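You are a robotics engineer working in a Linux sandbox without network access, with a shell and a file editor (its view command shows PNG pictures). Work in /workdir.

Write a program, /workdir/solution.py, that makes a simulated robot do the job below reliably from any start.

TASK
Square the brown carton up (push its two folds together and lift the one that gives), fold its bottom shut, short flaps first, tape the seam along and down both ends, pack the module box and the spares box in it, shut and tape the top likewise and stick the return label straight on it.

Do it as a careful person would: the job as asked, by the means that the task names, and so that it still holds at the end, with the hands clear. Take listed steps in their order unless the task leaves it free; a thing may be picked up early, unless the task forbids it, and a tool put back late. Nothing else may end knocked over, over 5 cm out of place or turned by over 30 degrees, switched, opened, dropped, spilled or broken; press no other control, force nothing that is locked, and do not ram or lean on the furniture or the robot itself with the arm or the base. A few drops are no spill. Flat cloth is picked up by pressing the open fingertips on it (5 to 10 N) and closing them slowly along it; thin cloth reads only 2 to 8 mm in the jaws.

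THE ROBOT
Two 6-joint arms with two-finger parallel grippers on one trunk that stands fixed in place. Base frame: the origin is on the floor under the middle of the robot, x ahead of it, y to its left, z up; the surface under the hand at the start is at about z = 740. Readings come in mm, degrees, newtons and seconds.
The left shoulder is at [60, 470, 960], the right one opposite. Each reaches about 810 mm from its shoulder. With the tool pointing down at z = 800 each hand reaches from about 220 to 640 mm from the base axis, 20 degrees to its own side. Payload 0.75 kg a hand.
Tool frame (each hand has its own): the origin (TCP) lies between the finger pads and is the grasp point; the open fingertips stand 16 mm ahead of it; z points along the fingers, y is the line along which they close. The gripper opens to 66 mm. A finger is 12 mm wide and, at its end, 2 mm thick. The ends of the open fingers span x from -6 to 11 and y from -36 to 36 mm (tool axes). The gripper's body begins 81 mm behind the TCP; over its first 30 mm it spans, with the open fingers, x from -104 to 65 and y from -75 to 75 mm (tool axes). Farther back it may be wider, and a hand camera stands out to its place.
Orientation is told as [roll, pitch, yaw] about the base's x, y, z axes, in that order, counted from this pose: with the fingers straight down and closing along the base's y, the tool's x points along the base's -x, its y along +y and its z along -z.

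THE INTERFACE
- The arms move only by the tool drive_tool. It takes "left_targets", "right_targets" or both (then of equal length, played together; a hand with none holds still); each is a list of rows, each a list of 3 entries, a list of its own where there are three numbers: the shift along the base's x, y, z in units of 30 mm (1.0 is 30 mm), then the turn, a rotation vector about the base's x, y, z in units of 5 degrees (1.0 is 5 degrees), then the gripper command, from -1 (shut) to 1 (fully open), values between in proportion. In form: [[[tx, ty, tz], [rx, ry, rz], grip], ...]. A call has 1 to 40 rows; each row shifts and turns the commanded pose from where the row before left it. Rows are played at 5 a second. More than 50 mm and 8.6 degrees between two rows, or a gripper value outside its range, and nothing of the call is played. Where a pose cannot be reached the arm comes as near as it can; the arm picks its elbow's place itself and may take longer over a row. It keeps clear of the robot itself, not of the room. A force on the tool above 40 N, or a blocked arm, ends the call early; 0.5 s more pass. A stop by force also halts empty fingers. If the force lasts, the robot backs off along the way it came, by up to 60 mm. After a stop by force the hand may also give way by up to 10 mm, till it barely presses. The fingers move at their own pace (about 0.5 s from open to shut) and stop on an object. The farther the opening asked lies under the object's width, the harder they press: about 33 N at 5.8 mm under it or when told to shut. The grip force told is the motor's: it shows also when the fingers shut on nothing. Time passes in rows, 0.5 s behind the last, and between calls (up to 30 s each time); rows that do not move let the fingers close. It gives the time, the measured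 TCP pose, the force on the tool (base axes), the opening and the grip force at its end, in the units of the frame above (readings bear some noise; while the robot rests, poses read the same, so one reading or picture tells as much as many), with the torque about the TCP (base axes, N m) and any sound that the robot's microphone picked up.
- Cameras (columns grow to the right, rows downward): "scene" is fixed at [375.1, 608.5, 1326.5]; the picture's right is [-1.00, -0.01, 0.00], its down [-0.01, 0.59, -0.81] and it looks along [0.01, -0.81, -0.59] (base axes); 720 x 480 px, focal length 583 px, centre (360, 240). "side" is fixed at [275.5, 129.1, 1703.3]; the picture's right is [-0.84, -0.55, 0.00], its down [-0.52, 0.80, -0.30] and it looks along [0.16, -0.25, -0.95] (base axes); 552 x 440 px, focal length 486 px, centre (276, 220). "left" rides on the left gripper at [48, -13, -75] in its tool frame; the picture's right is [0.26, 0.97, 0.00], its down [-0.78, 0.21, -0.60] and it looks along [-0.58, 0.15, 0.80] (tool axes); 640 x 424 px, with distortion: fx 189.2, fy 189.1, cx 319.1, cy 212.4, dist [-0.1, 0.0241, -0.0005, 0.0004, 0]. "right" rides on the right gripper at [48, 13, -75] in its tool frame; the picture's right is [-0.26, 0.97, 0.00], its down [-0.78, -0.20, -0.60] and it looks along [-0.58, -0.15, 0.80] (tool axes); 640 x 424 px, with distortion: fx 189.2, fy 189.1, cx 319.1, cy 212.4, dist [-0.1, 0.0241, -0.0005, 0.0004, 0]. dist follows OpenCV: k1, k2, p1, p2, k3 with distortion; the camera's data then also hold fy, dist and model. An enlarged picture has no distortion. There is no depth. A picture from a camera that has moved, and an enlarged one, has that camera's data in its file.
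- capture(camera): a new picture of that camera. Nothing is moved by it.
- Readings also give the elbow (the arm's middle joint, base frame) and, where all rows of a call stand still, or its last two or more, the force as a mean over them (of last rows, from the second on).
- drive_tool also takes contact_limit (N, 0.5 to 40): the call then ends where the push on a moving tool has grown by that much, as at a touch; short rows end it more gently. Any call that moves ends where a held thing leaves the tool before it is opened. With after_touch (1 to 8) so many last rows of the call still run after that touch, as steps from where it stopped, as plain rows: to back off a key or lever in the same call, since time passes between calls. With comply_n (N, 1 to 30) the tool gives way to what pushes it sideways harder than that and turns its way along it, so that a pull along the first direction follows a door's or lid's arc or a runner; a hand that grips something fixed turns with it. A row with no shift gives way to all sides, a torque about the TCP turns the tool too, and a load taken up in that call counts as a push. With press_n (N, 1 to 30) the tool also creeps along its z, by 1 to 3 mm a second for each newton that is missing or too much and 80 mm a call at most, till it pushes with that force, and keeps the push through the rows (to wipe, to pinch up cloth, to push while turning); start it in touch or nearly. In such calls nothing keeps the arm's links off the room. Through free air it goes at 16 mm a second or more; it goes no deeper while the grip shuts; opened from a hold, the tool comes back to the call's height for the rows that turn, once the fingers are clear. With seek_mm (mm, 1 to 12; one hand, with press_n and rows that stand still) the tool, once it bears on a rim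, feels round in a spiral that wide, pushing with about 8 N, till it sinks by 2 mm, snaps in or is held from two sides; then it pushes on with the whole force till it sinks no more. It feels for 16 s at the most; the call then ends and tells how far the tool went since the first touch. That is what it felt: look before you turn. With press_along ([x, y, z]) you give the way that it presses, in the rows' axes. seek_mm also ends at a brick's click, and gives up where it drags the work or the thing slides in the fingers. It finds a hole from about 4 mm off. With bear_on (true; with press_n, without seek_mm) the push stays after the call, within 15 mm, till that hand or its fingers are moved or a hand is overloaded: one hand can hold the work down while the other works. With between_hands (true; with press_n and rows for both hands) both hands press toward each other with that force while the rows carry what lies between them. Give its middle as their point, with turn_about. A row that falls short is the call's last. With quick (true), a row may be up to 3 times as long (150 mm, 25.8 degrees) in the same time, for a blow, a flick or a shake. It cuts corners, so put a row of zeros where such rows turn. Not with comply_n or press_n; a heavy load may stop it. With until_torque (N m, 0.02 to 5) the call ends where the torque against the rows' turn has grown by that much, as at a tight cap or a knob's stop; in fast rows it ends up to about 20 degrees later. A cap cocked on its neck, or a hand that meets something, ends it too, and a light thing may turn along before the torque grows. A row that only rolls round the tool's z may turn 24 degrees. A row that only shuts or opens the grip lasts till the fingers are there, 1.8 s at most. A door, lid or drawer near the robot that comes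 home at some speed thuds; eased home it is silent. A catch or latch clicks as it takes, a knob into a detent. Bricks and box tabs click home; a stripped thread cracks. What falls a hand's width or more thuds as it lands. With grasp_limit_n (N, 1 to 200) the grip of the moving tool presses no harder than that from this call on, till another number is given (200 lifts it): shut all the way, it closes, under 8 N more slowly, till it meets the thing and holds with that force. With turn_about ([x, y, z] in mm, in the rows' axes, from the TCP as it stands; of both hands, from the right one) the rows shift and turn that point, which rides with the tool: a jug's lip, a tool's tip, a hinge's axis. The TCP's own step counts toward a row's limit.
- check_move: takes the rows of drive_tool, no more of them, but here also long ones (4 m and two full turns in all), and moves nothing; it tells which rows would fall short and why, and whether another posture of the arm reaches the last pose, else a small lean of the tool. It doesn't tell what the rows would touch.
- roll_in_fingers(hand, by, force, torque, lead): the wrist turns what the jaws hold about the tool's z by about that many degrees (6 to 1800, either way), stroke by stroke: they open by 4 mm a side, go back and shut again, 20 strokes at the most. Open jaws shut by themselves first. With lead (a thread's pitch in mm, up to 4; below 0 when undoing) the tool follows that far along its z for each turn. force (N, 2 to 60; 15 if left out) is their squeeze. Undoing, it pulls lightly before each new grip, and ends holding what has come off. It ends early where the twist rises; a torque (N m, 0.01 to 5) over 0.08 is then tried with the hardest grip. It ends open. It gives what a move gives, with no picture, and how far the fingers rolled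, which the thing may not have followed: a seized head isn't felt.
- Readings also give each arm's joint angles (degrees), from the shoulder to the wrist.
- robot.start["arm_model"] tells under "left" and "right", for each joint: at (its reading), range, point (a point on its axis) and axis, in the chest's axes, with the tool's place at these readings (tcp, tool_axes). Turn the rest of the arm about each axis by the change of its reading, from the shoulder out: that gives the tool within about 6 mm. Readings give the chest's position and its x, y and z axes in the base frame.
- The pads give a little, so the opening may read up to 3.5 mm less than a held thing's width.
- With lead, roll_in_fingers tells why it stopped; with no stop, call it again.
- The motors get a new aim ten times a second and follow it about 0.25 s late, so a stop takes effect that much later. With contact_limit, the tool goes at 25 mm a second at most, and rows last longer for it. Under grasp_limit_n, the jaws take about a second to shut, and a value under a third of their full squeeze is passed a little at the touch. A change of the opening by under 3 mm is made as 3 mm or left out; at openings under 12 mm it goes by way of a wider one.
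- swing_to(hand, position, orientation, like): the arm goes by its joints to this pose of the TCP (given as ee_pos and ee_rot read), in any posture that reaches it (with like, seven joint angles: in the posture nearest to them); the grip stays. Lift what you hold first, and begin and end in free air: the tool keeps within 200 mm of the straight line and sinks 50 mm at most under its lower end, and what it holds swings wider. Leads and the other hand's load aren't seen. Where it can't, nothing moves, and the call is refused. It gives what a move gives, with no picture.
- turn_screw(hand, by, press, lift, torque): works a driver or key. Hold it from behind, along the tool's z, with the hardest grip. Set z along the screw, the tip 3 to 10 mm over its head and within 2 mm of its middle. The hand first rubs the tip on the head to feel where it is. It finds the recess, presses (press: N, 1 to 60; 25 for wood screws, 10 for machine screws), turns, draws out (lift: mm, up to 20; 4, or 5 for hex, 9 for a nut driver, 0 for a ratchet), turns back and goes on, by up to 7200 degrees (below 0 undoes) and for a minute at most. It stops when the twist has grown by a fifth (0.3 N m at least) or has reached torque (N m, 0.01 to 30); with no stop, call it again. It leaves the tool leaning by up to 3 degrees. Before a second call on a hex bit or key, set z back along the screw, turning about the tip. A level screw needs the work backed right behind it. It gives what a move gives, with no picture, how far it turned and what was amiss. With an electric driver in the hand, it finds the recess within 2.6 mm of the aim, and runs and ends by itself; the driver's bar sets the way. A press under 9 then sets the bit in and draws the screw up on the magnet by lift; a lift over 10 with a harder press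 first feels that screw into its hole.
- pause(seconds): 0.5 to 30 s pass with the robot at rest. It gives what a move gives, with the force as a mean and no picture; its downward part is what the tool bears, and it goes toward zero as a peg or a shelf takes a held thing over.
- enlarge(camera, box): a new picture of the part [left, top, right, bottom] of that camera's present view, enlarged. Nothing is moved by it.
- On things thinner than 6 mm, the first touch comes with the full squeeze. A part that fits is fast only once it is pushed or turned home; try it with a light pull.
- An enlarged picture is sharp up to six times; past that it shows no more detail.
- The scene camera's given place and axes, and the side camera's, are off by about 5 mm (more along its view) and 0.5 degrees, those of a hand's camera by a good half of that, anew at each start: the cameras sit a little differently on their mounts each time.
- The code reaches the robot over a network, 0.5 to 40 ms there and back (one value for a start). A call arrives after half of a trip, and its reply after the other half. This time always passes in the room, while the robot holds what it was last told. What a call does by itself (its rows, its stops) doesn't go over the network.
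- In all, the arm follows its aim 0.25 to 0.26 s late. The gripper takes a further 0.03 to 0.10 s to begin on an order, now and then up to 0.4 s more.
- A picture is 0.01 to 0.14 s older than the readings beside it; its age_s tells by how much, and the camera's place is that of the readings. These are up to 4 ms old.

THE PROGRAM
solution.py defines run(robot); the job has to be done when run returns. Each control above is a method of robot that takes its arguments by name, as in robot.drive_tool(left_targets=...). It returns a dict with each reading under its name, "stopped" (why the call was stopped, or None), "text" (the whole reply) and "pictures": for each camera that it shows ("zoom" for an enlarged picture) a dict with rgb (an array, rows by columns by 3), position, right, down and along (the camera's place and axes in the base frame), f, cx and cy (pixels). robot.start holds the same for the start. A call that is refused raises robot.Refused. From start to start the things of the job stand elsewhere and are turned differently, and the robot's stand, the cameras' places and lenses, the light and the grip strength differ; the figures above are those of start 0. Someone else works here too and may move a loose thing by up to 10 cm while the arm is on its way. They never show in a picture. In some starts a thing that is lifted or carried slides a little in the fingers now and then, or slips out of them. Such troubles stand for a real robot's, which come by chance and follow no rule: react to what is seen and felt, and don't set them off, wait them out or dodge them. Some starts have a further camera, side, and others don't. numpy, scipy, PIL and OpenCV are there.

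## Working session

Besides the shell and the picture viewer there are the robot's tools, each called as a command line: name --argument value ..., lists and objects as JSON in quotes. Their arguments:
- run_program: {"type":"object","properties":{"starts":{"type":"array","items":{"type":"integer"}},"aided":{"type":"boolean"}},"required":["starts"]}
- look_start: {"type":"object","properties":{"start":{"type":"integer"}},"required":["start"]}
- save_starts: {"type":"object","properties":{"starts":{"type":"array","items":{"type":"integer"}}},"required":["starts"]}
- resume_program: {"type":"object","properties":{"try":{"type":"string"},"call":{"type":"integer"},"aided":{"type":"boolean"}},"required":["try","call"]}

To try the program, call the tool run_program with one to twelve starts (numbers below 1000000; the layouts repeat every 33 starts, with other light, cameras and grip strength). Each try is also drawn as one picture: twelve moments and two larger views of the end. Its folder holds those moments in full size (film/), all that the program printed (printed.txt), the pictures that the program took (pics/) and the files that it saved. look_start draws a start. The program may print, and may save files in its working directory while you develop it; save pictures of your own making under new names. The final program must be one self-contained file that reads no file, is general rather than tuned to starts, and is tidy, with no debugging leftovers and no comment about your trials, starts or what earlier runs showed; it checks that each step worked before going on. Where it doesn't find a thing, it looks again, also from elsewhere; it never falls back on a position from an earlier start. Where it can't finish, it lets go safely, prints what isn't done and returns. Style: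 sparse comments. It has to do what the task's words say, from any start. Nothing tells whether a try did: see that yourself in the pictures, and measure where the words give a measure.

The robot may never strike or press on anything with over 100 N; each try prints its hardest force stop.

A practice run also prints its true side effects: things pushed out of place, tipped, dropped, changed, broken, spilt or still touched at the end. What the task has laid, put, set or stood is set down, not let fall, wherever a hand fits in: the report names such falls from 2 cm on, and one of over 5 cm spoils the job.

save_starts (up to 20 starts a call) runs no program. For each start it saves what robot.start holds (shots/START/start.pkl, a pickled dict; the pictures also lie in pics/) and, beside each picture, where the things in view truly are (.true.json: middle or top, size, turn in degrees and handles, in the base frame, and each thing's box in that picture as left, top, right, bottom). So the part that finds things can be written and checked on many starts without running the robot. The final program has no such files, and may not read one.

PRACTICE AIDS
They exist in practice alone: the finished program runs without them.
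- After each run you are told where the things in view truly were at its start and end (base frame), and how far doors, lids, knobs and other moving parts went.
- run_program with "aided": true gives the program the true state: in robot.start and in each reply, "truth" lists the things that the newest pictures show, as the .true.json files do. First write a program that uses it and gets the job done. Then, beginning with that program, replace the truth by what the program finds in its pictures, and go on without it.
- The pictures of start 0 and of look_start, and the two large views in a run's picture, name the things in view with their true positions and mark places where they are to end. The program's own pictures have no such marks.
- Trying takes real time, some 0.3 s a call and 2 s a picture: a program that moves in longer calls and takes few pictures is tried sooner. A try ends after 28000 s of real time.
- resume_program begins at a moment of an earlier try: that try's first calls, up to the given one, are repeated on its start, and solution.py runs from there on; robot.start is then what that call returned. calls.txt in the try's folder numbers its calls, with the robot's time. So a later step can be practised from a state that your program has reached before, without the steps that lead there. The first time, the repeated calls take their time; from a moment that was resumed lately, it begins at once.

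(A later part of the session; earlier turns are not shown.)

```bash
cd /workdir; wc -l src/*.py; cat src/job.py | sed -n 1,420p
```

```text
  231 src/arm.py
  192 src/base.py
  151 src/hook.py
  510 src/job.py
  130 src/know.py
  122 src/plan.py
  209 src/see.py
  183 src/shape.py
   24 src/t_sv.py
   90 src/view.py
  192 src/ways.py
 2034 total

# ---------------------------------------------------------------- the job

SLACK = np.zeros(3)


def part(ways, i, j=None): return {h: way[i:j] for h, way in ways.items()}


class Job(Watcher):
    def __init__(self, robot):
        super().__init__(robot)
        self.label, self.held, self.hold, self.attempt = return_label(), None, None, 0

    def grasp(self, h, thing, plan, width, weight, idle=None, **limit):
        """Take a thing; the way that plan() gives comes down to the grasp in its third pose."""
        arm, way = self.arm[h], self.approach(thing, lambda: {h: plan()}, idle)[h]
        self.move(h, way[1], hold=1)
        self.settle(h, within=2)
        self.confirm(thing)
        self.move(h, way[2], step=8, hold=1)
        if norm(arm.miss()) > 7:
            raise Trouble(f'the fingers do not get down round the {thing.name}')
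        self.move(h, grip=-1, rows=6, **limit)
        if abs(arm.width() - width) > 4:
            raise Trouble(f'the {thing.name} is not between the fingers')
        self.held = h, thing, way[:3]
        self.away.append(thing)
        arm.bear(weight, at(inv(way[2]) @ thing.pose(), cloud(thing.local, 40)))
        self.move(h, way[1::-1], step=12, hold=1)
        return way

    def set_down(self, T):
        h, thing, _ = self.held
        arm = self.arm[h]
        self.move(h, up(T, 18), step=15)
        arm.bear()
        self.move(h, T, step=5, hold=1)
        if not arm.gripping() or arm.miss()[2] > 12:
            raise Trouble(f'the {thing.name} does not come down in its place')
        self.move(h, grip=min(1, arm.width() / 33 - 0.15), rows=4, grasp_limit_n=200)
        self.held = None
        self.away.remove(thing)
        self.move(h, up(T, 60), step=15)

    def put_back(self):
        h, _, way = self.held
        self.enter(**{h: way})
        self.set_down(way[2])

    def carry(self, h, thing, Q, target=None):
        """Bring a box to the pose Q, which rides with the thing `target` if there is one."""
        def plan():
            found = plan_carry(h, thing, Q, self.room(thing))
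            if not found:
                raise Trouble(f'the {thing.name} is out of reach')
            return found

        self.move(h, grip=1)
        way = self.grasp(h, thing, plan, thing.size[1] - 1, 1.5, other(h), grasp_limit_n=18)
        grip = inv(way[2]) @ thing.pose()
        Q = way[5] @ grip
        self.move(h, way[3:5], step=20, hold=1)
        if target:
            Q = inv(target.pose()) @ Q
            self.locate(target, self.looks())
            Q = target.pose() @ Q
        T = Q @ inv(self.in_hand(h, thing, grip, other(h)))
        self.move(h, up(T, max(way[4][2, 3] - T[2, 3], 30)))
        self.settle(h, within=2)
        self.set_down(T)
        thing.x = A([*Q[:2, 3], yaw_of(Q)])
        self.move(h, up(T, max(way[4][2, 3] - T[2, 3], 60)))

    def park(self, thing, keep_out, wanted=None):
        h, Q = plan_parking(thing, self.room(thing), keep_out, self.front, wanted)
        self.carry(h, thing, Q)
        self.find(thing)

    def clear_away(self, clouds, later=()):
        """Set the boxes aside that lie in the way of these clouds of points."""
        zone = Room(footprint(*clouds), [])
        for thing in self.boxes:
            if thing not in self.away and zone(at(thing.pose(), cloud(thing.local, 10))).min() < 12:
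                self.park(thing, footprint(*clouds, *later))

    def drag(self, x):
        self.go(gl=-1, gr=-1)
        ways = self.approach(self.carton, lambda: dragging(self.carton.pose(), place(x), self.room(self.carton)))
        self.go(**{h: up(way[1], 14) for h, way in ways.items()})
        self.go(**part(ways, 1, 2), step=6)
        self.go(fl=-5 * EZ, fr=-5 * EZ, rows=2, hold=1)
        ways = {h: [up(T, self.arm[h].miss()[2]) for T in way[1:-1]] for h, way in ways.items()}
        self.go(**part(ways, 0, 1), **{'f' + h[0]: 2.5 * unit(tip(way[-1]) - tip(way[-2])) - 5 * EZ for h, way in ways.items()}, rows=2)
        self.go(**part(ways, 1), step=12, hold=1)
        self.go(**{h: up(arm.pose(), 60) for h, arm in self.arm.items()}, fl=SLACK, fr=SLACK)
        self.carton = flat_carton(x)
        self.review()

    def make_room(self):
        for slack in (0, 2, 4, 6, 8):
            room, flat = self.room(self.carton, *self.boxes), flat_carton(self.carton.x[:3])
            plan = plan_squaring(flat, self.boxes, room, self.front, self.station, slack)
            if plan:
                x, clouds = plan
                tube = Tube('inverted', self.station, 90, [90] * 4)
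                self.clear_away(clouds, flip_clouds(tube, *plan_flip(tube, room, self.front)))
                if (x == flat.x).all():
                    return
                self.drag(x)
        raise Trouble('there is no room to square the carton up')

    def wall_angle(self): return 1.5 if self.carton.state == 'flat' else self.carton.x[3]

    def square_up(self):
        if self.wall_angle() > 83 - self.attempt:
            return
        self.make_room()
        carton, planned, a = self.carton, self.carton.x, self.wall_angle()
        self.go(gl=-1, gr=-1)
        self.approach(carton, lambda: squaring(carton.pose()))
        if norm(carton.x[:3] - planned[:3]) > 25:
            raise Trouble('the carton has moved')
        L, R = self.touch_folds(a)
        self.lift_fold(L, R, self.push_folds(R, a))
        self.carton = Tube('lying', carton.x, 85)
        self.review()
        if self.wall_angle() <= 82 - self.attempt:
            raise Trouble('the walls do not stand square')

    def touch_folds(self, a):
        """Set a fingertip against each fold; returns the carton's pose as each hand feels it."""
        C = self.carton.pose()
        self.go(left=at_left_fold(C, -110, 28), right=at_right_fold(C, 254, 22))
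        self.settle(*HANDS)
        self.confirm(self.carton)
        self.go(left=at_left_fold(C, -109, 5), right=at_right_fold(C, 254, 5), step=4, hold=1)
        L = up(C, self.feel('left') - BENCH - 1.5)
        self.go(left=at_left_fold(L, -109, 1), fl=-8 * EZ)
        R = up(C, self.feel('right') - BENCH - 1.5) @ tf([-8, 0, 0])
        self.go(right=[tf(d * C[:3, 0]) @ lifting(R, a) for d in (16, 11)], step=4 + a / 4, hold=1)
        self.settle('right', within=0.8)
        self.go(right=lifting(R, a), step=4, hold=1)
        return L, R

    def push_folds(self, R, a):
        """Raise the right fold a little and push till it gives; returns the angle of the walls then."""
        def span(): return norm(tip(self.left.pose()) - tip(self.right.pose()))

        ex, b = R[:3, 0], min(a + 22, 90)
        self.go(fl=7 * ex - 8 * EZ, fr=10 * closing(R, a), rows=6, hold=1)
        before = span()
        self.go(right=arc(R, a, b), fr=10 * closing(R, b), step=5, hold=1)
        for force in range(14, 39, 4):
            if span() < before - 5:
                return b
            self.go(fl=0.75 * force * ex - 8 * EZ, fr=force * closing(R, b), rows=3, hold=1)
        raise Trouble('the folds do not give')

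    def lift_fold(self, L, R, a):
        """From the upright on, the left hand is in the way, and the right one holds the carton by pressing down."""
        ex, b = R[:3, 0], min(a + 15, 92)
        self.go(right=arc(R, a, b), fr=11 * closing(R, b), fl=7 * ex - 8 * EZ, step=8)
        self.go(right=arc(R, b, 95), fr=9 * closing(R, 95), fl=6 * ex - 8 * EZ, step=10, hold=1)
        self.go(fr=-6 * ex - 18 * EZ, rows=3, hold=1)
        self.go(left=squaring(L)['left'][3:], fl=SLACK)
        self.go(right=arc(R, 95, OVERBEND), fr=-16 * EZ, step=8, hold=2)
        for force in (20, 24, 28):
            if tip(self.right.pose())[2] > at(R, right_fold(OVERBEND))[2] + 4:
                self.go(fr=-force * EZ, rows=2, hold=2)
        self.go(right=arc(R, OVERBEND, 115), fr=SLACK, step=10)
        self.go(right=arc(up(R, 2), 115, 88), step=10)
        self.go(right=up(self.right.goal, 12), step=4)
        self.go(right=tf(50 * ex + 60 * EZ) @ self.right.goal)

    def stand(self):
        tube, arm = self.carton, self.right
        if tube.state == 'lying':
            self.clear_away([tube_cloud(tube, standing(tube, self.station)[1])])
            self.go(gr=1)
            way = self.approach(tube, lambda: {'right': standing(tube, self.station)[0]}, 'left')['right']
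            self.go(right=way[1], step=15)
            self.settle('right')
            self.confirm(tube)
            self.go(right=way[2:4], step=12, hold=1)
            self.pinch('right')
            arm.bear(1.1, at(inv(way[3]), [tube.middle()[:3, 3]]))
            self.go(right=way[4:-2], step=15, hold=1)
            arm.bear()
            self.go(right=way[-2], step=5, hold=1)
            self.go(gr=-0.3, rows=4)
            self.go(right=way[-1], step=15)
            self.carton = Tube('inverted', self.station, tube.x[3])
            self.find(self.carton)
        self.slide()

    def measure(self):
        self.locate(self.carton, self.looks())
        return self.carton.rim()

    def fold_short_flaps(self):
        """The right hand stays on both of them."""
        tube = self.carton

        def ways():
            U = tube.rim()
            return {'left': [up(short_left(U, -15), 70), short_left(U, -15), short_left(U, 105)],
                    'right': [up(short_right(U, -12), 50), short_right(U, -12), on_both_short(U)]}

        self.go(gl=-1, gr=1)
        way = self.approach(tube, ways)
        self.confirm(tube)
        self.go(**part(way, 1, 2))
        U = tube.rim()
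        ex = U[:3, 0]
        self.go(left=short_left(U, 0), right=short_right(U, 0), step=8)
        self.go(left=short_left(U, 15), right=short_right(U, 15), fl=4 * ex, fr=-4 * ex, step=5)
        self.go(left=[short_left(U, a) for a in range(30, 106, 15)], right=[short_right(U, a) for a in range(30, 106, 15)],
                fl=-5 * EZ, fr=-4 * EZ, step=10)
        self.go(right=on_both_short(U), step=6, hold=1)
        self.go(left=[short_left(U, 60), up(short_left(U, -15), 45)], fl=SLACK, fr=-10 * EZ, hold=1)
        tube.x[[3, 5, 7]] = 89, 100, 100
        if not self.locate(tube, self.looks()):
            raise Trouble('the short flaps have not gone in')

    def crease_left_flap(self):
        """A twist bends the fresh crease without pushing the carton away."""
        tube = self.carton
        U, a = tube.rim(), tube.x[6]
        self.enter(U[2, 3] + 20, left=[up(back(on_left_flap(U, a), 60), 10), *(on_left_flap(U, b) for b in (a, 25, 56))])
        self.go(gl=0.1, rows=2)
        self.go(left=on_left_flap(U, a), step=15, hold=1)
        self.pinch('left')
        self.go(left=[on_left_flap(U, b) for b in np.linspace(a, 56, 12)], fl=-7 * EZ, hold=1)
        self.go(left=[on_left_flap(U, b) for b in (45, 35, 26)], fl=SLACK)
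        self.unpinch('left')
        tube.x[6] = 26

    def fold_long_flap(self, h, holding):
        """The other hand steadies the carton; if it is holding the short flaps, it leaves when they are covered."""
        tube, side, helper = self.carton, -SIGN[h], other(h)
        def on(a): return long_flap(tube.rim(), side, a)

        a, press = min(tube.x[5 + side], 60), self.arm[helper].push
        self.move(h, grip=-1)
        self.enter(tube.rim()[2, 3] + 20, **{h: [back(on(a - 15), 65), on(a - 15), on(90)]})
        inward, a = -side * self.measure()[:3, 1], min(tube.x[5 + side], 60)
        self.move(h, on(a - 15))
        self.move(h, on(a), step=8)
        for b in (b for b in (-10, 15, 35, 52, 72) if b > a + 5):
            force = min(1 + (b - a) / 4, 5 + b / 10)
            self.go(**{h: on(b), 'f' + h[0]: force * (cd(b) * inward - sd(b) * EZ),
                       'f' + helper[0]: press - 0.7 * force * cd(b) * inward if press.any() else None}, step=6)
        if holding:
            self.move(helper, up(self.arm[helper].goal, 110), push=SLACK, step=15)
        self.go(**{h: on(90), 'f' + h[0]: -18 * EZ, 'f' + helper[0]: None if holding else press}, step=5, hold=1)
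        if abs(self.arm[h].miss()[2]) > 9:
            raise Trouble('a long flap has not gone down')
        tube.x[5 + side] = 90

    def fold_long_flaps(self):
        """The left hand stays on both of them."""
        tube, holding = self.carton, self.right.push.any()
        if holding and tube.x[6] < 20:
            self.crease_left_flap()
        for h in HANDS if holding or tube.x[6] > tube.x[4] - 10 else HANDS[::-1]:
            self.fold_long_flap(h, holding and h == 'left')
        U = tube.rim()
        self.go(left=up(self.left.goal, 7), fl=SLACK, step=4)
        self.go(left=up(on_both_long(U), 7), gl=1, step=8, hold=1)
        self.go(left=on_both_long(U), fl=-14 * EZ, step=3, hold=1)
        self.go(right=up(self.right.goal, 100), fr=SLACK)
        tube.x[3:] = 90
        self.stand_by('right', tube)
        self.carton = self.likeliest(self.looks(), [tube, *variants(tube)]) or tube
        if min(self.carton.x[[4, 6]]) < 75 or self.left.miss()[2] > 10:
            raise Trouble('a long flap stands open')

    def tape(self):
        """Roll the tape up one end, along the seam and down the other end; tells whether it was heard to run so."""
        U = self.carton.rim()
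        grip = self.in_hand('right', self.gun, inv(GUN_GRIP))

        def T(*p): return rolling(U, *p) @ inv(grip)
        def aside(z): return U @ tool([-70, 55, z], -50, 45)

        self.enter(right=[T(*p) for p in TAPE_PASS])
        grip = self.in_hand('right', self.gun, grip, 'left', 'scene')
        ex, self.right.point = U[:3, 0], at(grip, ROLLER + [0, 0, 29])
        self.go(right=T(132, -37, 35))
        self.settle('right')
        self.go(right=T(115, -37, 35), step=5)
        self.listen()
        self.go(fr=-6 * ex, fl=4 * ex - 14 * EZ, rows=4, hold=1)
        self.go(right=T(115, -4, 35), step=6)
        self.go(right=T(114, 22, 30), fr=SLACK, fl=-14 * EZ, step=4)
        near = self.listen()
        self.go(right=[T(92, 22, 22), T(90, 12, 20)], step=6)
        self.go(fr=-7 * EZ, rows=3, hold=1)
        self.go(right=T(25, 12, 10), fr=-2 * ex - 7 * EZ, step=8, hold=1)
        self.go(left=up(self.left.goal, 30), fl=SLACK, step=10)
        self.go(left=aside(35), gl=0)
        self.go(left=aside(3.5), step=8)
        self.go(fl=-16 * EZ, rows=3, hold=1)
        self.go(right=[T(-50, 12, -20), T(-90, 12, -44)], step=8, hold=1)
        self.go(right=[T(-112, 15, -50), T(-124, 3, -55), T(-124, -14, -58)], fr=SLACK, fl=-3 * ex - 16 * EZ, step=5, hold=1)
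        along = self.listen()
        self.go(right=T(-115, -14, -58), fr=6 * ex, rows=4, hold=1)
        self.go(right=T(-115, -45, -58), step=5, hold=1)
        self.go(right=T(-140, -45, -58), fr=SLACK, step=8)
        far = self.listen()
        self.right.point = TIP
        self.go(right=[T(-140, 50, -25), T(0, 70, 0)])
        return all('rip' in sound for sound in (near, along, far)) and ('snap' not in along or self.carton.taped)

    def seal(self):
        if max(self.carton.x[[4, 6]]) < 75:
            self.slide()
        if max(self.carton.x[[4, 6]]) < 30:
            self.fold_short_flaps()
        self.fold_long_flaps()
        self.go(gr=0.5)
        self.grasp('right', self.gun, lambda: reaching_gun(self.gun.pose()), 21, 4.5)
        whole = self.tape()
        self.put_back()
        self.go(left=up(self.left.goal, 15), fl=SLACK, step=5)
        self.go(left=up(self.left.goal, 45), gl=1)
        self.review()
        if min(self.carton.x[[4, 6]]) < 78:
            raise Trouble('the tape does not hold the flaps')
        self.carton = Tube(self.carton.state, self.carton.x, 90, [90] * 4, taped=True)
        if not whole:
            raise Trouble('the tape has not run from end to end')

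    def turn_over(self):
        tube = self.carton
        if tube.state == 'upright':
            return
        x, sense = plan_flip(tube, self.room(tube, *self.boxes), self.front)
        self.clear_away(flip_clouds(tube, x, sense))
        self.go(gl=1, gr=1)
        ways = self.approach(tube, lambda: flipping(tube.x, x, sense)[0])
        path = flipping(tube.x, x, sense)[1]

        def squeeze(i, force=7): return {'f' + h[0]: -SIGN[h] * force * path[i][:3, :3] @ DIAGONAL for h in HANDS}

        self.go(**part(ways, 1, 2))
        self.settle(*HANDS)
        self.confirm(tube)
        self.go(**part(ways, 2, 3), step=6)
        self.go(**squeeze(0), rows=4, hold=1)
        self.go(**part(ways, 3, 5), step=15)
        self.go(**part(ways, 5, 14), **squeeze(11))
        self.go(**part(ways, 14, -3), **squeeze(-1), hold=1)
        self.go(**part(ways, -3, -2), step=6, hold=1)
        self.carton = Tube('upright', x)
        self.go(**squeeze(0, 0), rows=3)
        self.go(**part(ways, -2, -1), step=10)
        self.go(**part(ways, -1))
        self.find(self.carton)

    def pinch(self, *hands):
        self.go(**{'g' + h[0]: -1 for h in hands}, rows=4)
        if not all(1 < self.arm[h].width() < 6 for h in hands):
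            raise Trouble('the card is not between the fingers')

    def unpinch(self, *hands):
        self.go(**{'g' + h[0]: 0.1 for h in hands}, rows=3)
        self.go(**{h: back(self.arm[h].goal, 60) for h in hands})

    def slide(self):
        """Draw the open carton to the station, if it is not there."""
        tube = self.carton
        for _ in range(3):
            tube.face(self.station[2])
            if norm(tube.x[:2] - self.station[:2]) < 22 and abs(tube.x[2] - self.station[2]) < 9:
                return
            self.clear_away([tube_cloud(tube, [tube.middle(), tube.middle([*self.station, 90])])])
            self.go(gr=0.2)
            way = self.approach(tube, lambda: {'right': sliding(tube, self.station)}, 'left')['right']
            self.go(right=way[1], step=15, hold=1)
            self.pinch('right')
            self.go(right=way[2:], step=20, hold=1)
            tube.x[:3] = self.station
            self.unpinch('right')
            self.find(tube)
        raise Trouble('the carton does not come along')

    def spread(self):
        """Bend both long flaps outward."""
        tube = self.carton
        self.go(gl=0.2, gr=0.2)
        ways = self.approach(tube, lambda: spreading(tube))
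        self.go(**part(ways, 1, 2), step=15, hold=1)
        self.pinch(*HANDS)
        self.go(**part(ways, 2), hold=1)
        self.go(**{h: way[-2:-5:-1] for h, way in ways.items()})
        tube.x[[4, 6]] = -27
        self.unpinch(*HANDS)
        self.find(tube)

    def open_up(self):
        self.slide()
        self.spread()
        self.slide()

    def pack(self, thing):
        tube = self.carton
        Q = up(tube.pose(), 7 + sum(t.size[2] for t in self.boxes if t in self.away))

        def plan(P=None): return plan_carry('right', thing, Q, self.room(thing), P)

        self.find(thing)
        if (np.abs(at(inv(Q), thing.pose()[:3, 3]))[:2] > [100, 70]).any():
            if not plan():
                self.park(thing, 0 * self.unknown, plan)
            self.carry('right', thing, Q, tube)
        self.away.append(thing)

    def peel(self):
```

```bash
cd /workdir; sed -n 420,510p src/job.py; cat src/arm.py
```

```text
    def peel(self):
        feeder = self.feeder
        self.find(feeder)
        hold = label_hold(up(feeder.pose(), 75), label_place(self.carton.rim()))
        self.go(gl=-0.2)
        way = self.approach(feeder, lambda: {'left': peeling(up(feeder.pose(), 75), hold)}, 'right')['left']
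        self.go(left=way[1])
        self.settle('left')
        self.confirm(feeder)
        self.go(left=way[2], step=8, hold=1)
        self.go(gl=-1, rows=4)
        self.go(left=way[3], step=4, hold=1)
        self.go(left=way[4], step=6, hold=1)
        self.go(left=way[5], step=15, hold=1)
        self.in_hand('left', self.label, label_grip(hold), 'right', 'scene')
        self.hold = hold

    def stick(self):
        tube, hold = self.carton, self.hold
        self.left.bear(0, at(label_grip(hold), self.label.local[0]))
        way = self.approach(tube, lambda: {'left': laying(label_place(tube.rim()), hold)}, 'right')['left']
        self.left.bear()
        Q = label_place(tube.rim())

        def over(y, z): return Q @ tool([0, y, z], -90, 25)

        def pat(*places):
            for y in places:
                self.go(right=over(y, 15), step=15)
                self.go(right=over(y, 3), step=6)
                self.go(fr=-6 * EZ, rows=2, hold=1)
                self.go(right=up(self.right.goal, 12), fr=SLACK)

        self.go(left=up(way[1], 14))
        self.settle('left')
        self.in_hand('left', self.label, label_grip(hold), 'right', 'scene')
        self.go(left=way[1:], step=4, hold=1)
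        self.go(gr=0.1)
        self.enter(right=[over(40, 60), over(-40, 0)])
        pat(40, 15)
        self.go(left=on_label(Q, -35, 14, hold, 62), gl=-0.6, rows=4)
        self.go(left=on_label(Q, -70, 14, hold, 62), step=5, hold=1)
        self.go(left=on_label(Q, -120, 80, hold, 62))
        pat(-10, -30, -44)
        self.go(right=over(-44, 90))
        self.find(tube)

    def let_go(self):
        """Release what is pinched, draw the hands back, and put back what has been taken up."""
        keep = self.held[0] if self.held else 'left' if self.hold else None
        for h, arm in self.arm.items():
            arm.relax()
            arm.point = TIP
            if h != keep or self.held and not arm.gripping():
                arm.bear()
            if h != keep and arm.gripping():
                self.move(h, grip=min(1, arm.width() / 33 - 0.3), rows=3, grasp_limit_n=200)
        for h, arm in self.arm.items():
            with suppress(Trouble):
                self.move(h, tf(50 * np.maximum(-arm.goal[:3, 2], [-1, -1, 0.5])) @ arm.goal, step=12, hold=1)
        if self.held and self.arm[keep].gripping():
            self.put_back()
        elif self.held:
            self.move(keep, grip=1, grasp_limit_n=200)
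            self.away.remove(self.held[1])
            self.held = None

    def steps(self):
        return [('finding the things', self.survey), ('squaring the carton up', self.square_up), ('standing it on end', self.stand),
                ('shutting and taping its bottom', self.seal), ('turning it over', self.turn_over), ('spreading its flaps', self.open_up),
                *((f'packing the {thing.name}', lambda thing=thing: self.pack(thing)) for thing in self.boxes),
                ('shutting and taping its top', self.seal), ('peeling the label off', self.peel), ('sticking it on', self.stick)]


def run(robot):
    job = Job(robot)
    steps = job.steps()
    for i, (what, step) in enumerate(steps):
        for job.attempt in range(5):
            try:
                if job.attempt and i:
                    job.review()
                step()
                break
            except Trouble as why:
                print(f'Trouble with {what}: {why}')
                with suppress(Trouble):
                    job.let_go()
        else:
            print('Not done:', ', '.join(what for what, _ in steps[i:]))
            return

# ---------------------------------------------------------------- moving the arms

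class Arm:
    """One arm. `goal` is where the tool should truly be, `aim` is what the motors were told for that."""

    def __init__(self, side, reply):
        self.side, self.reply = side, reply
        self.camera, self.offset, self.foot = Camera(side), np.zeros(6), np.eye(4)
        self.bias, self.trim, self.way = np.zeros(6), np.zeros(6), np.zeros(6)
        self.push, self.point, self.load = np.zeros(3), TIP, (0, np.zeros(3))
        self.grip, self.adrift, self.outline = 1.0, False, OUTLINE
        self.q = self.joints()
        self.goal = self.pose()
        self.aim = tf(self.goal[:3, 3] + [1, 0, 7.5], DOWN)

    def read(self):
        R = Rotation.from_euler('xyz', self.reply[self.side + '_ee_rot'], degrees=True).as_matrix()
        return tf(self.reply[self.side + '_ee_pos'], R @ DOWN)

    def joints(self):
        rough = np.delete(A(self.reply[self.side + '_joint angles'], float), 2)
        q = follow(self.side, self.read(), rough)
        return q if q is not None and np.abs(q - rough).max() < 0.5 else rough

    def reach(self, q): return self.foot @ fk(self.side, q)
    def pose(self): return self.reach(self.joints() + self.offset)
    def width(self): return self.reply[self.side + '_gripper_width']
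    def gripping(self): return self.width() > 33 * (1 + self.grip) + 1
    def miss(self): return tip(self.pose()) - tip(self.goal)

    def bear(self, weight=0.0, points=np.zeros((0, 3))):
        """Allow for a held thing, given by points in the tool's frame."""
        self.load, self.outline = (weight, points.sum(0) / max(len(points), 1)), np.vstack([OUTLINE, points])

    def angles(self, T, near=None):
        q = follow(self.side, inv(self.foot) @ T, self.q if near is None else near)
        if q is None:
            raise Trouble(f'the {self.side} arm does not reach that far')
        return q

    def calibrate(self):
        self.q = self.q + self.camera.error[:6] - self.offset
        self.offset, self.foot = self.camera.error[:6].copy(), foot(self.side, self.camera.error)
        self.goal = self.reach(self.q)

    def aim_for(self, q):
        ahead = lead(self.side, q, self.push, self.point, self.load) + FRICTION * self.way + self.bias + self.trim
        return fk(self.side, q - self.offset + ahead)

    def vet(self, way):
        q = self.q
        for T in way:
            q, last = self.angles(T, q), q
            if min((q - LIMITS[0]).min(), (LIMITS[1] - q).min()) < 0 or np.abs(q - last).max() > 45:
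                raise Trouble(f'the {self.side} arm is at the end of a joint')

    def advance(self, T, push):
        q = self.angles(T)
        self.way = np.clip(self.way + (q - self.q) / 0.2, -1, 1)
        self.q, self.goal, self.push = q, T, push
        return self.aim_for(q)

    def relax(self):
        """Take the place where the tool is for its goal."""
        self.q = self.joints() + self.offset
        self.goal, self.push, self.way, self.trim = self.pose(), np.zeros(3), np.zeros(6), np.zeros(6)

    def restart(self):
        """Carry on from where a stopped call has left the arm."""
        self.relax()
        self.aim, self.adrift = self.aim_for(self.q), True

    def correct(self, gain):
        """Learn from the miss at rest in free air; returns what is left of it, joint by joint."""
        e = self.angles(self.goal) - self.angles(self.pose())
        if self.adrift:
            self.aim, self.adrift = fk(self.side, self.angles(self.foot @ self.aim) - e), False
            return 0 * e
        if abs(self.q[4]) > 20:
            self.bias += gain * np.clip(e, -1, 1)
        return e


class Arms:
    def __init__(self, robot):
        self.robot, self.scene, self.heard = robot, Camera('scene'), ''
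        self.arm = {h: Arm(h, robot.start) for h in HANDS}
        self.left, self.right = self.arm['left'], self.arm['right']

    def call(self, name, **args):
        try:
            reply = getattr(self.robot, name)(**args)
        except self.robot.Refused as why:
            raise Trouble(f'{name} was refused: {why}')
        if 'left_ee_pos' in reply:
            self.left.reply = self.right.reply = reply
        self.heard += str(reply.get('heard') or '')
        return reply

    def go(self, left=None, right=None, gl=None, gr=None, fl=None, fr=None, step=30.0, turn=6.0, rows=1, hold=0, **more):
        """Move through the poses given for each hand, with grips gl, gr, while the pushes change to fl, fr."""
        ways, pushes = {}, {}
        for arm, way, grip, push in zip((self.left, self.right), (left, right), (gl, gr), (fl, fr)):
            if way is not None or grip is not None or push is not None:
                ways[arm] = [arm.goal] + (way if isinstance(way, list) else [arm.goal if way is None else way])
                pushes[arm] = arm.push, arm.push if push is None else A(push, float)
                arm.grip = arm.grip if grip is None else grip
        poses = []
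        for i in range(max(map(len, ways.values())) - 1):
            legs = {arm: (way[min(i, len(way) - 1)], way[min(i + 1, len(way) - 1)]) for arm, way in ways.items()}
            n = max(max(rows, norm(b[:3, 3] - a[:3, 3]) / step, norm(turn_between(a, b)) / turn) for a, b in legs.values())
            n = int(np.ceil(n - 1e-6))
            poses += [{arm: blend(a, b, (j + 1) / n) for arm, (a, b) in legs.items()} for j in range(n)]
        steps = [{arm: (T, pushes[arm][0] + (pushes[arm][1] - pushes[arm][0]) * (i + 1) / len(poses))
                  for arm, T in row.items()} for i, row in enumerate(poses)]
        for arm in ways:
            arm.vet([row[arm] for row in poses])
        played = [r for row in steps + steps[-1:] * hold for r in self.rows(row)]
        for i in range(0, len(played), 40):
            targets = {arm.side + '_targets': [row[arm] for row in played[i:i + 40]] for arm in ways}
            self.check(self.call('drive_tool', **targets, **more), ways)

    @staticmethod
    def rows(row):
        moves = {}
        for arm, (T, push) in row.items():
            aim = arm.advance(T, push)
            moves[arm], arm.aim = (aim[:3, 3] - arm.aim[:3, 3], turn_between(arm.aim, aim)), aim
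        n = int(max(max(norm(d) / 49, norm(r) / 8.4) for d, r in moves.values())) + 1
        return [{arm: [(d / 30 / n).tolist(), (r / 5 / n).tolist(), float(arm.grip)] for arm, (d, r) in moves.items()}] * n

    @staticmethod
    def check(reply, arms):
        short = 'out of reach' in reply['text']
        if reply['stopped'] or short:
            far = max(norm(arm.miss()) for arm in arms) > 12
            for arm in arms:
                arm.restart()
            if reply['stopped']:
                raise Trouble(reply['stopped'])
            if far:
                raise Trouble('an arm fell short of its goal')
        for arm in arms:
            arm.q = follow(arm.side, inv(arm.foot) @ arm.goal, arm.joints() + arm.offset)

    def move(self, h, way=None, grip=None, push=None, **more):
        self.go(**{h: way, 'g' + h[0]: grip, 'f' + h[0]: push}, **more)

    def hop(self, arm, q):
        """A short move by the joints, for where the wrist passes its singular posture."""
        arm.way = np.zeros(6)
        T = arm.aim_for(q)
        angles = Rotation.from_matrix(T[:3, :3] @ DOWN).as_euler('xyz', degrees=True)
        reply = self.call('swing_to', hand=arm.side, position=T[:3, 3].tolist(), orientation=angles.tolist(),
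                          like=np.insert(q - arm.offset, 2, 0).tolist())
        arm.aim, arm.goal, arm.q = T, arm.reach(q), q
        self.check(reply, [arm])

    def enter(self, floor=None, **ways):
        """Go over all things, or above `floor`, to the start of each hand's way, in the wrist posture that suits all of it."""
        under = self.room().floor if floor is None else lambda P: floor
        paths = {}
        for h, way in ways.items():
            arm = self.arm[h]
            way = [inv(arm.foot) @ T for T in way]
            spare, flip = ease(h, way)
            if spare < 1:
                raise Trouble(f'the {h} arm cannot get there')
            arm.trim = np.zeros(6)
            paths[h] = swing(h, arm.q, ik(h, way[0], flip), under, arm.outline)
        for hands in self.order(paths):
            rest = {}
            for h in hands:
                arm, Q = self.arm[h], paths[h]
                if Q[0, 4] * Q[-1, 4] < 0 or np.abs(Q[:, 4]).min() < 4:
                    near = np.flatnonzero(np.abs(Q[:, 4]) < 10)
                    i, j = near[0], min(near[-1] + 1, len(Q) - 1)
                    if i:
                        self.move(h, [arm.reach(q) for q in Q[:i]])
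                    self.hop(arm, Q[j])
                    Q = Q[j:]
                rest[h] = [arm.reach(q) for q in Q]
            self.go(**rest, hold=1)
        for h in ways:
            self.arm[h].correct(0.15)

    def order(self, paths):
        """Whether the arms go these paths together or one after the other, so that they keep apart."""
        if len(paths) < 2:
            return [list(paths)]
        P = {h: [arm_cloud(h, [q], self.arm[h].outline) for q in [*Q[::2], Q[-1]]] for h, Q in paths.items()}
        whole = {h: np.vstack(P[h]) for h in HANDS}
        if gap(*whole.values()) > 40:
            return [HANDS]
        h = max(HANDS, key=lambda h: min(gap(whole[h], P[other(h)][0]), gap(whole[other(h)], P[h][-1])))
        return [[h], [other(h)]]

    def settle(self, *hands, within=1.2):
        """Trim the aim till the hands rest on their goals."""
        for _ in range(3):
            off = [arm for arm in map(self.arm.get, hands)
                   if max(norm(arm.miss()), norm(turn_between(arm.goal, arm.pose()))) > within]
            if not off:
                return
            for arm in off:
                e = np.clip(arm.correct(0), -3, 3)
                turning = np.abs(e) > 0.12
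                arm.trim += e * np.where(turning & (e * arm.way < 0), 0.5, 1)
                arm.way = np.where(turning, np.sign(e), arm.way)
            self.go(**{arm.side: arm.goal for arm in off}, hold=1)

    def feel(self, h):
        """Lower the fingertips till they bear on something; returns their height there."""
        arm = self.arm[h]
        free = arm.miss()[2]
        for _ in range(12 if free < 10 else 0):
            self.move(h, up(arm.goal, -1.5), hold=1)
            if arm.miss()[2] > free + 1.6:
                return tip(arm.pose())[2]
        raise Trouble(f'the {h} hand does not find the bench')

    def listen(self):
        """The sounds since the last time of listening."""
        heard, self.heard = self.heard, ''
        return heard

    def look(self, h):
        picture, arm = self.call('capture', camera=h)['pictures'][h], self.arm.get(h)
        return View(picture, arm.camera, arm.joints(), arm.read()) if arm else View(picture, self.scene)
```

```bash
cd /workdir; cat src/know.py; cat src/ways.py
```

```text
# ---------------------------------------------------------------- keeping track of things

SURVEY = [(((400, 220), 400, -10, 10, 0), ((380, -200), 400, 20, 10, 0)),
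          (((400, 120), 400, -40, 25, 80), ((400, -170), 400, 80, 30, 50)),
          (((420, 100), 400, -10, 30, -70), ((400, -170), 380, 100, 35, -70)),
          (((400, -80), 400, -90, 30, -90), ((460, -480), 360, 0, 8, 0)),
          (((400, -120), 400, -80, 35, 0), ((450, -450), 380, -10, 25, 90)),
          (((400, -80), 380, -100, 40, 110), ((400, -300), 400, 100, 30, 150)),
          (((350, 20), 330, -50, 5, 90), ((400, -350), 380, 60, 35, 0))]


class Watcher(Arms):
    def __init__(self, robot):
        super().__init__(robot)
        self.carton, self.gun, self.feeder = flat_carton(), tape_gun(), label_feeder()
        self.boxes = [box('module box', 'pink', (160, 52, 30)), box('spares box', 'green', (95, 50, 32))]
        self.away = []

    def things(self, *without):
        gone = [t.name for t in (*without, *self.away)]
        return [t for t in (self.carton, *self.boxes, self.gun, self.feeder) if t.name not in gone]

    def room(self, *without): return Room(self.unknown, self.things(*without))
    def looks(self): return [self.look(camera) for camera in (*HANDS, 'scene')]

    def tour(self, floor=None, higher=0):
        views = []
        for i, pair in enumerate(SURVEY):
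            self.enter(floor, **{h: [eye([*p, BENCH + higher], *r)] for h, (p, *r) in zip(HANDS, pair)})
            views += self.looks() if i in (1, 3) else [self.look(h) for h in HANDS]
        return views

    def survey(self):
        """Find all things, and from them what is amiss in the arms and cameras."""
        cameras, things = [self.left.camera, self.right.camera, self.scene], self.things()
        for higher in (0, 50):
            views = self.tour(920, higher)
            for camera in cameras:
                camera.balance([v.rgb for v in views if v.camera is camera])
            align(views, things[:4])
            for thing in things:
                thing.x, thing.match = spot(views, thing)
            if min(t.match for t in things) > 0.35:
                fit(views, things, cameras)
                if min(t.match for t in things) > 0.5:
                    break
        else:
            raise Trouble(f'the {min(things, key=lambda t: t.match).name} is not to be seen')
        for arm in self.arm.values():
            arm.calibrate()
        self.front, self.unknown = heights(views, things)
        self.station = A([np.clip(self.front + 170, 380, 430), -178, -46])

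    def locate(self, thing, views, within=130):
        """Fit the thing to these views, from its last place and else from where it is spotted; tells if it was seen."""
        old, results = thing.x, []
        for afresh in (False, True):
            if afresh:
                x, share = spot(views, thing, old, within)
                if share < 0.35:
                    break
                thing.x = np.r_[x[:2], old[2] + wrap(x[2] - old[2], thing.period), old[3:]]
            fit(views, [thing], others=self.things(thing))
            results.append((thing.support * thing.match, thing.match, thing.x))
            if thing.match > 0.8:
                break
        thing.score, thing.match, x = max(results, key=lambda r: r[0])
        thing.x = x if thing.match > 0.5 else old
        return thing.match > 0.5

    def likeliest(self, views, variants, within=130):
        """The variant of a thing that fits best, if any does; the first is the one expected."""
        found = [t for t in variants if self.locate(t, views, within)]
        return max(found, key=lambda t: t.score * (1.1 if t is variants[0] else 1), default=None)

    def lookout(self, h, thing, avoid=None):
        return easiest(h, lookouts(h, thing.faces(thing.x).mean((0, 1))), 12, self.room(), avoid)

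    def stand_by(self, h, thing, way=()):
        """Bring that hand where it sees the thing and leaves the other one free to go its way."""
        busy = self.arm[other(h)]
        self.enter(**{h: self.lookout(h, thing, swept(busy.side, way or [busy.goal], busy.outline))})

    def find(self, thing, *variants):
        """Look for a thing from both sides, and else everywhere; returns the variant of it that fits best."""
        h = HANDS[int(thing.x[1] > 0)]
        first = self.lookout(h, thing)
        self.enter(**{h: first, other(h): self.lookout(other(h), thing, swept(h, first))})
        for within in (250, 999):
            found = self.likeliest(self.looks() if within < 999 else self.tour(higher=70), [thing, *variants], within)
            if found:
                return found
        raise Trouble(f'the {thing.name} is not to be seen')

    def review(self):
        """See which state the carton is in."""
        seen = self.find(self.carton, *variants(self.carton))
        self.carton = flat_carton(seen.x[:3]) if seen.state == 'lying' and seen.x[3] < 7 else seen

    def confirm(self, thing):
        """A last look before the hand touches the thing."""
        old = thing.x
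        if self.locate(thing, self.looks()) and norm(thing.x[:3] - old[:3]) > 10:
            raise Trouble(f'the {thing.name} has moved')
        thing.x = old

    def approach(self, thing, plan, idle=None):
        """Go to the start of the ways that plan() gives, and from there plan again with a new look at the thing."""
        ways = plan()
        for _ in range(4):
            if idle:
                busy = self.arm[other(idle)]
                ways[idle] = self.lookout(idle, thing, swept(busy.side, ways[busy.side], busy.outline))
            self.enter(**ways)
            if not self.locate(thing, self.looks()):
                self.find(thing)
            ways = plan()
            if all(norm(way[0][:3, 3] - self.arm[h].goal[:3, 3]) < 25 and norm(turn_between(way[0], self.arm[h].goal)) < 14
                   for h, way in ways.items()):
                self.enter(0, **ways)
                return ways
        raise Trouble(f'the {thing.name} does not stay in one place')

    def in_hand(self, h, thing, grip, *cameras):
        """The thing's pose in the tool's frame, from the expected one."""
        views = [self.look(camera) for camera in (h, *cameras)]
        held = Held(thing, views[0].hand(), grip)
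        fit(views, [held], others=self.things())
        return inv(held.hand) @ held.pose() if held.match > 0.5 else grip

# ---------------------------------------------------------------- the ways of the hands

def bearing(h, p): return np.degrees(np.arctan2(*(A(p)[:2] - SHOULDER[h][:2])[::-1]))
def spare(ways): return min(ease(h, way)[0] for h, way in ways.items())


def easiest(h, ways, enough=12, room=None, avoid=None):
    """The first way with enough to spare in the joints, and to the room and the points to avoid; or else the best."""
    best = -999, None
    for way in ways:
        score = ease(h, way)[0]
        if room and score > best[0]:
            score = min(score, room(hand_cloud(way)).min() - 5)
        if avoid is not None and score > max(best[0], 0):
            score = min(score, gap(avoid, swept(h, way)) / 4)
        best = max(best, (score, way), key=lambda pair: pair[0])
        if best[0] > enough:
            break
    return best[1]


def dragging(C0, C1, room):
    """Two fingertips press on the flat carton and slide it from C0 to C1."""
    path, ways = [blend(C0, C1, s) for s in np.linspace(0, 1, 7)], {}
    for h, points in (('left', ([-45, -20, 12], [-82, -95, 11])), ('right', ([175, 0, 13], [175, 70, 12]))):
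        tools = [tool(p, bearing(h, at(path[3], p)) - yaw_of(path[3]) + aside, tilt)
                 for p in points for aside in (0, 25, -25) for tilt in (15, 30, 42)]
        ways[h] = easiest(h, ([up(C0 @ T, 70)] + [C @ T for C in path] + [up(C1 @ T, 60)] for T in tools), 12, room)
    return ways


OVERBEND = 135  # folded card springs back, so the walls are taken well past square


def at_left_fold(C, x, z, tilt=45): return C @ tool([x, 0, z], 0, tilt, 90)
def at_right_fold(C, x, z, tilt=35): return C @ tool([x, 0, z], 180, tilt, -90)
def right_fold(a): return A([100 + 140 * cd(a), 0, 3.5 + 140 * sd(a)])
def closing(C, a): return C[:3, :3] @ unit([-100, 0, 3.5] - right_fold(a))


def lifting(C, a):
    """The fingertips in the groove of the right fold, with the walls at the angle a."""
    x, _, z = right_fold(a) + 2 * A([cd(a / 2), 0, sd(a / 2)])
    return at_right_fold(C, x, z, np.interp(a, [0, 40, 80, 120], [35, 50, 50, 35]))


def arc(C, a0, a1): return [lifting(C, a) for a in np.linspace(a0, a1, int(abs(a1 - a0) / 5) + 2)[1:]]


def squaring(C):
    left = (-120, 90), (-110, 0), (-100, 0), (-115, 8), (-125, 40, 40), (-210, 190, 30)
    return {'left': [at_left_fold(C, *p) for p in left],
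            'right': [at_right_fold(C, 262, 90), at_right_fold(C, 250, 0), *(lifting(C, a) for a in (0, 40, 80, 120, OVERBEND))]}


def standing(tube, station):
    """The right hand pinches the upper wall of the lying tube and stands the tube on end; also the tube's poses."""
    M, E, a = tube.middle(), up(place(station), 120), tube.x[3]
    tipped = M @ tf([0, -73, -120], rx(-8)) @ tf([0, 73, 120])
    path = [up(blend(tipped, E, s), np.interp(s, [0, 0.3, 0.7, 1], [20, 55, 45, 15])) for s in np.linspace(0, 1, 11)] + [E]

    def pinch(depth, askew=0):
        return tf([70 * cd(a), 70 * sd(a) + 1.75, 120], rx(-askew)) @ tf([0, askew, 16 - depth], DOWN)

    way = [up(M @ pinch(-20, 18), 60), M @ pinch(-12, 18), M @ pinch(50, 18)] + [T @ pinch(88) for T in [tipped, *path, up(E, 105)]]
    return easiest('right', ([T @ tf(R=rz(roll)) for T in way] for roll in (0, 180))), path


def lookouts(h, p):
    """Poses from which that hand's camera sees p, from its own side."""
    return ([eye(p, far, bearing(h, p) + SIGN[h] * aside, tilt)]
            for far in (330, 400, 470) for tilt in (40, 50, 30, 60) for aside in (0, 15, -15, 30, -30))


DIAGONAL = unit([89.4, -59.4, 0])


def fork(M, h, tilt, out=0.0):
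    """Open fingers astride one of the two upright edges on the carton's DIAGONAL."""
    head = 45 + 90 * SIGN[h]
    return M @ tool(SIGN[h] * A([103.5, -73.5, 0]) + (33 - out - 6 * abs(cd(tilt))) * rz(head)[:, 0], head, tilt, 180)


def flipping(x0, x1, sense):
    """Both hands turn the carton over about its diagonal, from the place x0 to x1; also the carton's poses."""
    swerve = wrap(x1[2] - x0[2] + 67.2, 180)

    def pose(s, z):
        x = A(x0[:2]) + s * (A(x1[:2]) - x0[:2])
        return tf([*x, BENCH + z], rz(x0[2] + s * swerve) @ rv(sense * 180 * s * DIAGONAL)), 90 - 35 * cd(180 * s)

    over = [pose(s, np.interp(s, [0, 0.15, 0.7, 1], [167, 220, 220, 160])) for s in np.linspace(0, 1, 19)]
    path = [pose(0, 97), pose(0, 147), *over, pose(1, 90), pose(1, 70)]
    first, last = path[0][0], path[-1][0]
    return {h: [up(fork(first, h, 55, 45), 60), fork(first, h, 55, 35)] + [fork(M, h, tilt) for M, tilt in path]
            + [fork(last, h, 125, 35), up(fork(last, h, 125, 35), 100)] for h in HANDS}, [M for M, _ in path]


def on_flap(U, side, a, x, tilt=0, roll=0, r=45):
    """Fingers astride a long flap that is folded in by a."""
    return U @ tf([0, 71.75 * side, 0], rx(side * a)) @ tool([x, 0, r], 0, tilt, roll)


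def on_left_flap(U, a): return on_flap(U, 1, a, -78, 45)


def sliding(tube, station):
    """The right hand takes a long flap and draws the carton to the station."""
    U, V = tube.rim(), tube.rim([*station, 90])
    path = [U] + [up(blend(U, V, s), 3) for s in np.linspace(0, 1, 7)] + [V]
    grips = (on_flap(np.eye(4), side, tube.x[5 + side], 0, tilt, roll) for side in (-1, 1) for tilt in (0, -15, 15, -30, 30) for roll in (0, 180))
    return easiest('right', ([back(U @ G, 60)] + [T @ G for T in path] for G in grips))


def spreading(tube):
    def way(side, *grip):
        poses = [on_flap(tube.rim(), side, a, *grip) for a in np.linspace(tube.x[5 + side], -60, 7)]
        return [back(poses[0], 60), *poses]

    left = easiest('left', (way(1, x, tilt, 0, 52) for x, tilt in ((-50, 35), (-50, 45), (-40, 25))), 8)
    return {'left': left, 'right': easiest('right', (way(-1, 25, tilt, roll) for tilt in (-15, -30, -22) for roll in (0, 180)), 8)}


def over_flap(a, r):
    """How far inward and up from its crease a fingertip lies on a flap that is folded in by a."""
    return r * sd(a) - 3.5 * cd(a), r * cd(a) + 3.5 * sd(a)


def short_left(U, a):
    i, z = over_flap(a, np.interp(a, [60, 105], [55, 38]))
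    return U @ tool([i - 103.75, -38, z - 4], 0, np.interp(a, [0, 90], [35, 42]), 90)


def short_right(U, a):
    i, z = over_flap(a, 55)
    return U @ tf([68.75 - i, -3, z + 12], axes(-EZ, -EX))


def on_both_short(U): return U @ tf([0, -10, -4], axes(-EZ, -EX))
def on_both_long(U): return U @ tool([-55, 0, 5], 0, 40)


def long_flap(U, side, a):
    i, z = over_flap(a, np.interp(a, [20, 90], [57, 45]))
    y = side * (71.75 + np.interp(a, [-30, 0, 30], [18, 7, 2]) - i)
    return U @ (tool([-60, y, z], -30, 45) if side > 0 else tool([10, y, z], 150, 25, 180))


def carrying(thing, P, Q, high, turn, tilt):
    """Take a box at P from above and set it down at Q."""
    G = tf(R=rz(turn)) @ tool([-15 + 1.3 * tilt, 0, thing.size[2] - 16], 0, tilt)
    return [up(P @ G, 75), up(P @ G, 28), P @ G, up(P @ G, BENCH + high - P[2, 3]), up(Q @ G, BENCH + high - Q[2, 3]), Q @ G]


GUN_GRIP = tf([-44, -17, 26], ry(-43) @ rz(180) @ DOWN)
TAPE_PASS = (150, 0, 25), (116, -45, 35), (116, 14, 30), (0, 14, 0), (-112, 14, -45), (-116, -60, -58), (-140, -60, -30), (-140, 50, -25)


def reaching_gun(G):
    grips = [G @ tf(GUN_GRIP[:3, 3], rz(askew) @ GUN_GRIP[:3, :3]) for askew in (0, 3, -3, 6, -6)]
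    return easiest('right', ([up(T, 55) @ tf(R=ry(pitch)), up(T, 28), T] for pitch in (8, 0) for T in grips), 5)


def rolling(U, x, z, lean):
    """The gun's pose with its roller at x, z in the plane of the seam."""
    R = rz(180) @ ry(-lean) @ np.column_stack([-EZ, -EX, EY])
    return U @ tf([x, 0, z], R) @ tf(-ROLLER - [0, 0, 29])


def on_label(P, y, z, hold, tilt=68): return P @ tool([0, y, z], 90 + hold[0], tilt, hold[1])
def label_grip(hold): return inv(on_label(np.eye(4), -35, 0, hold, 90))
def label_place(U): return U @ tf([0, -33, 1.75], rz(-90))


def peeling(P, hold):
    return [on_label(P, y, z, hold) for y, z in ((-100, 60), (-70, 8), (-35, 0), (-36, 12), (-45, 50), (-100, 110))]


def laying(Q, hold):
    """The label's far edge is set down first, and the label is lowered about it."""
    way = [on_label(Q, 50 - 85 * cd(a), 85 * sd(a) + 1, hold, 62 + a / 5) for a in (30, 25, 20, 15, 10, 6)]
    return [up(way[0], 52), *way]


def label_hold(P, Q):
    """How the left hand best takes the label from P to Q: how far askew, and which finger on top."""
    def score(hold):
        (a, flipped), (b, still) = ease('left', peeling(P, hold)), ease('left', laying(Q, hold))
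        return min(a, b, 8) + 4 * (flipped == still)

    return max([(askew, roll) for askew in (0, -10, 10, -20, 20) for roll in (90, -90)], key=score)
```

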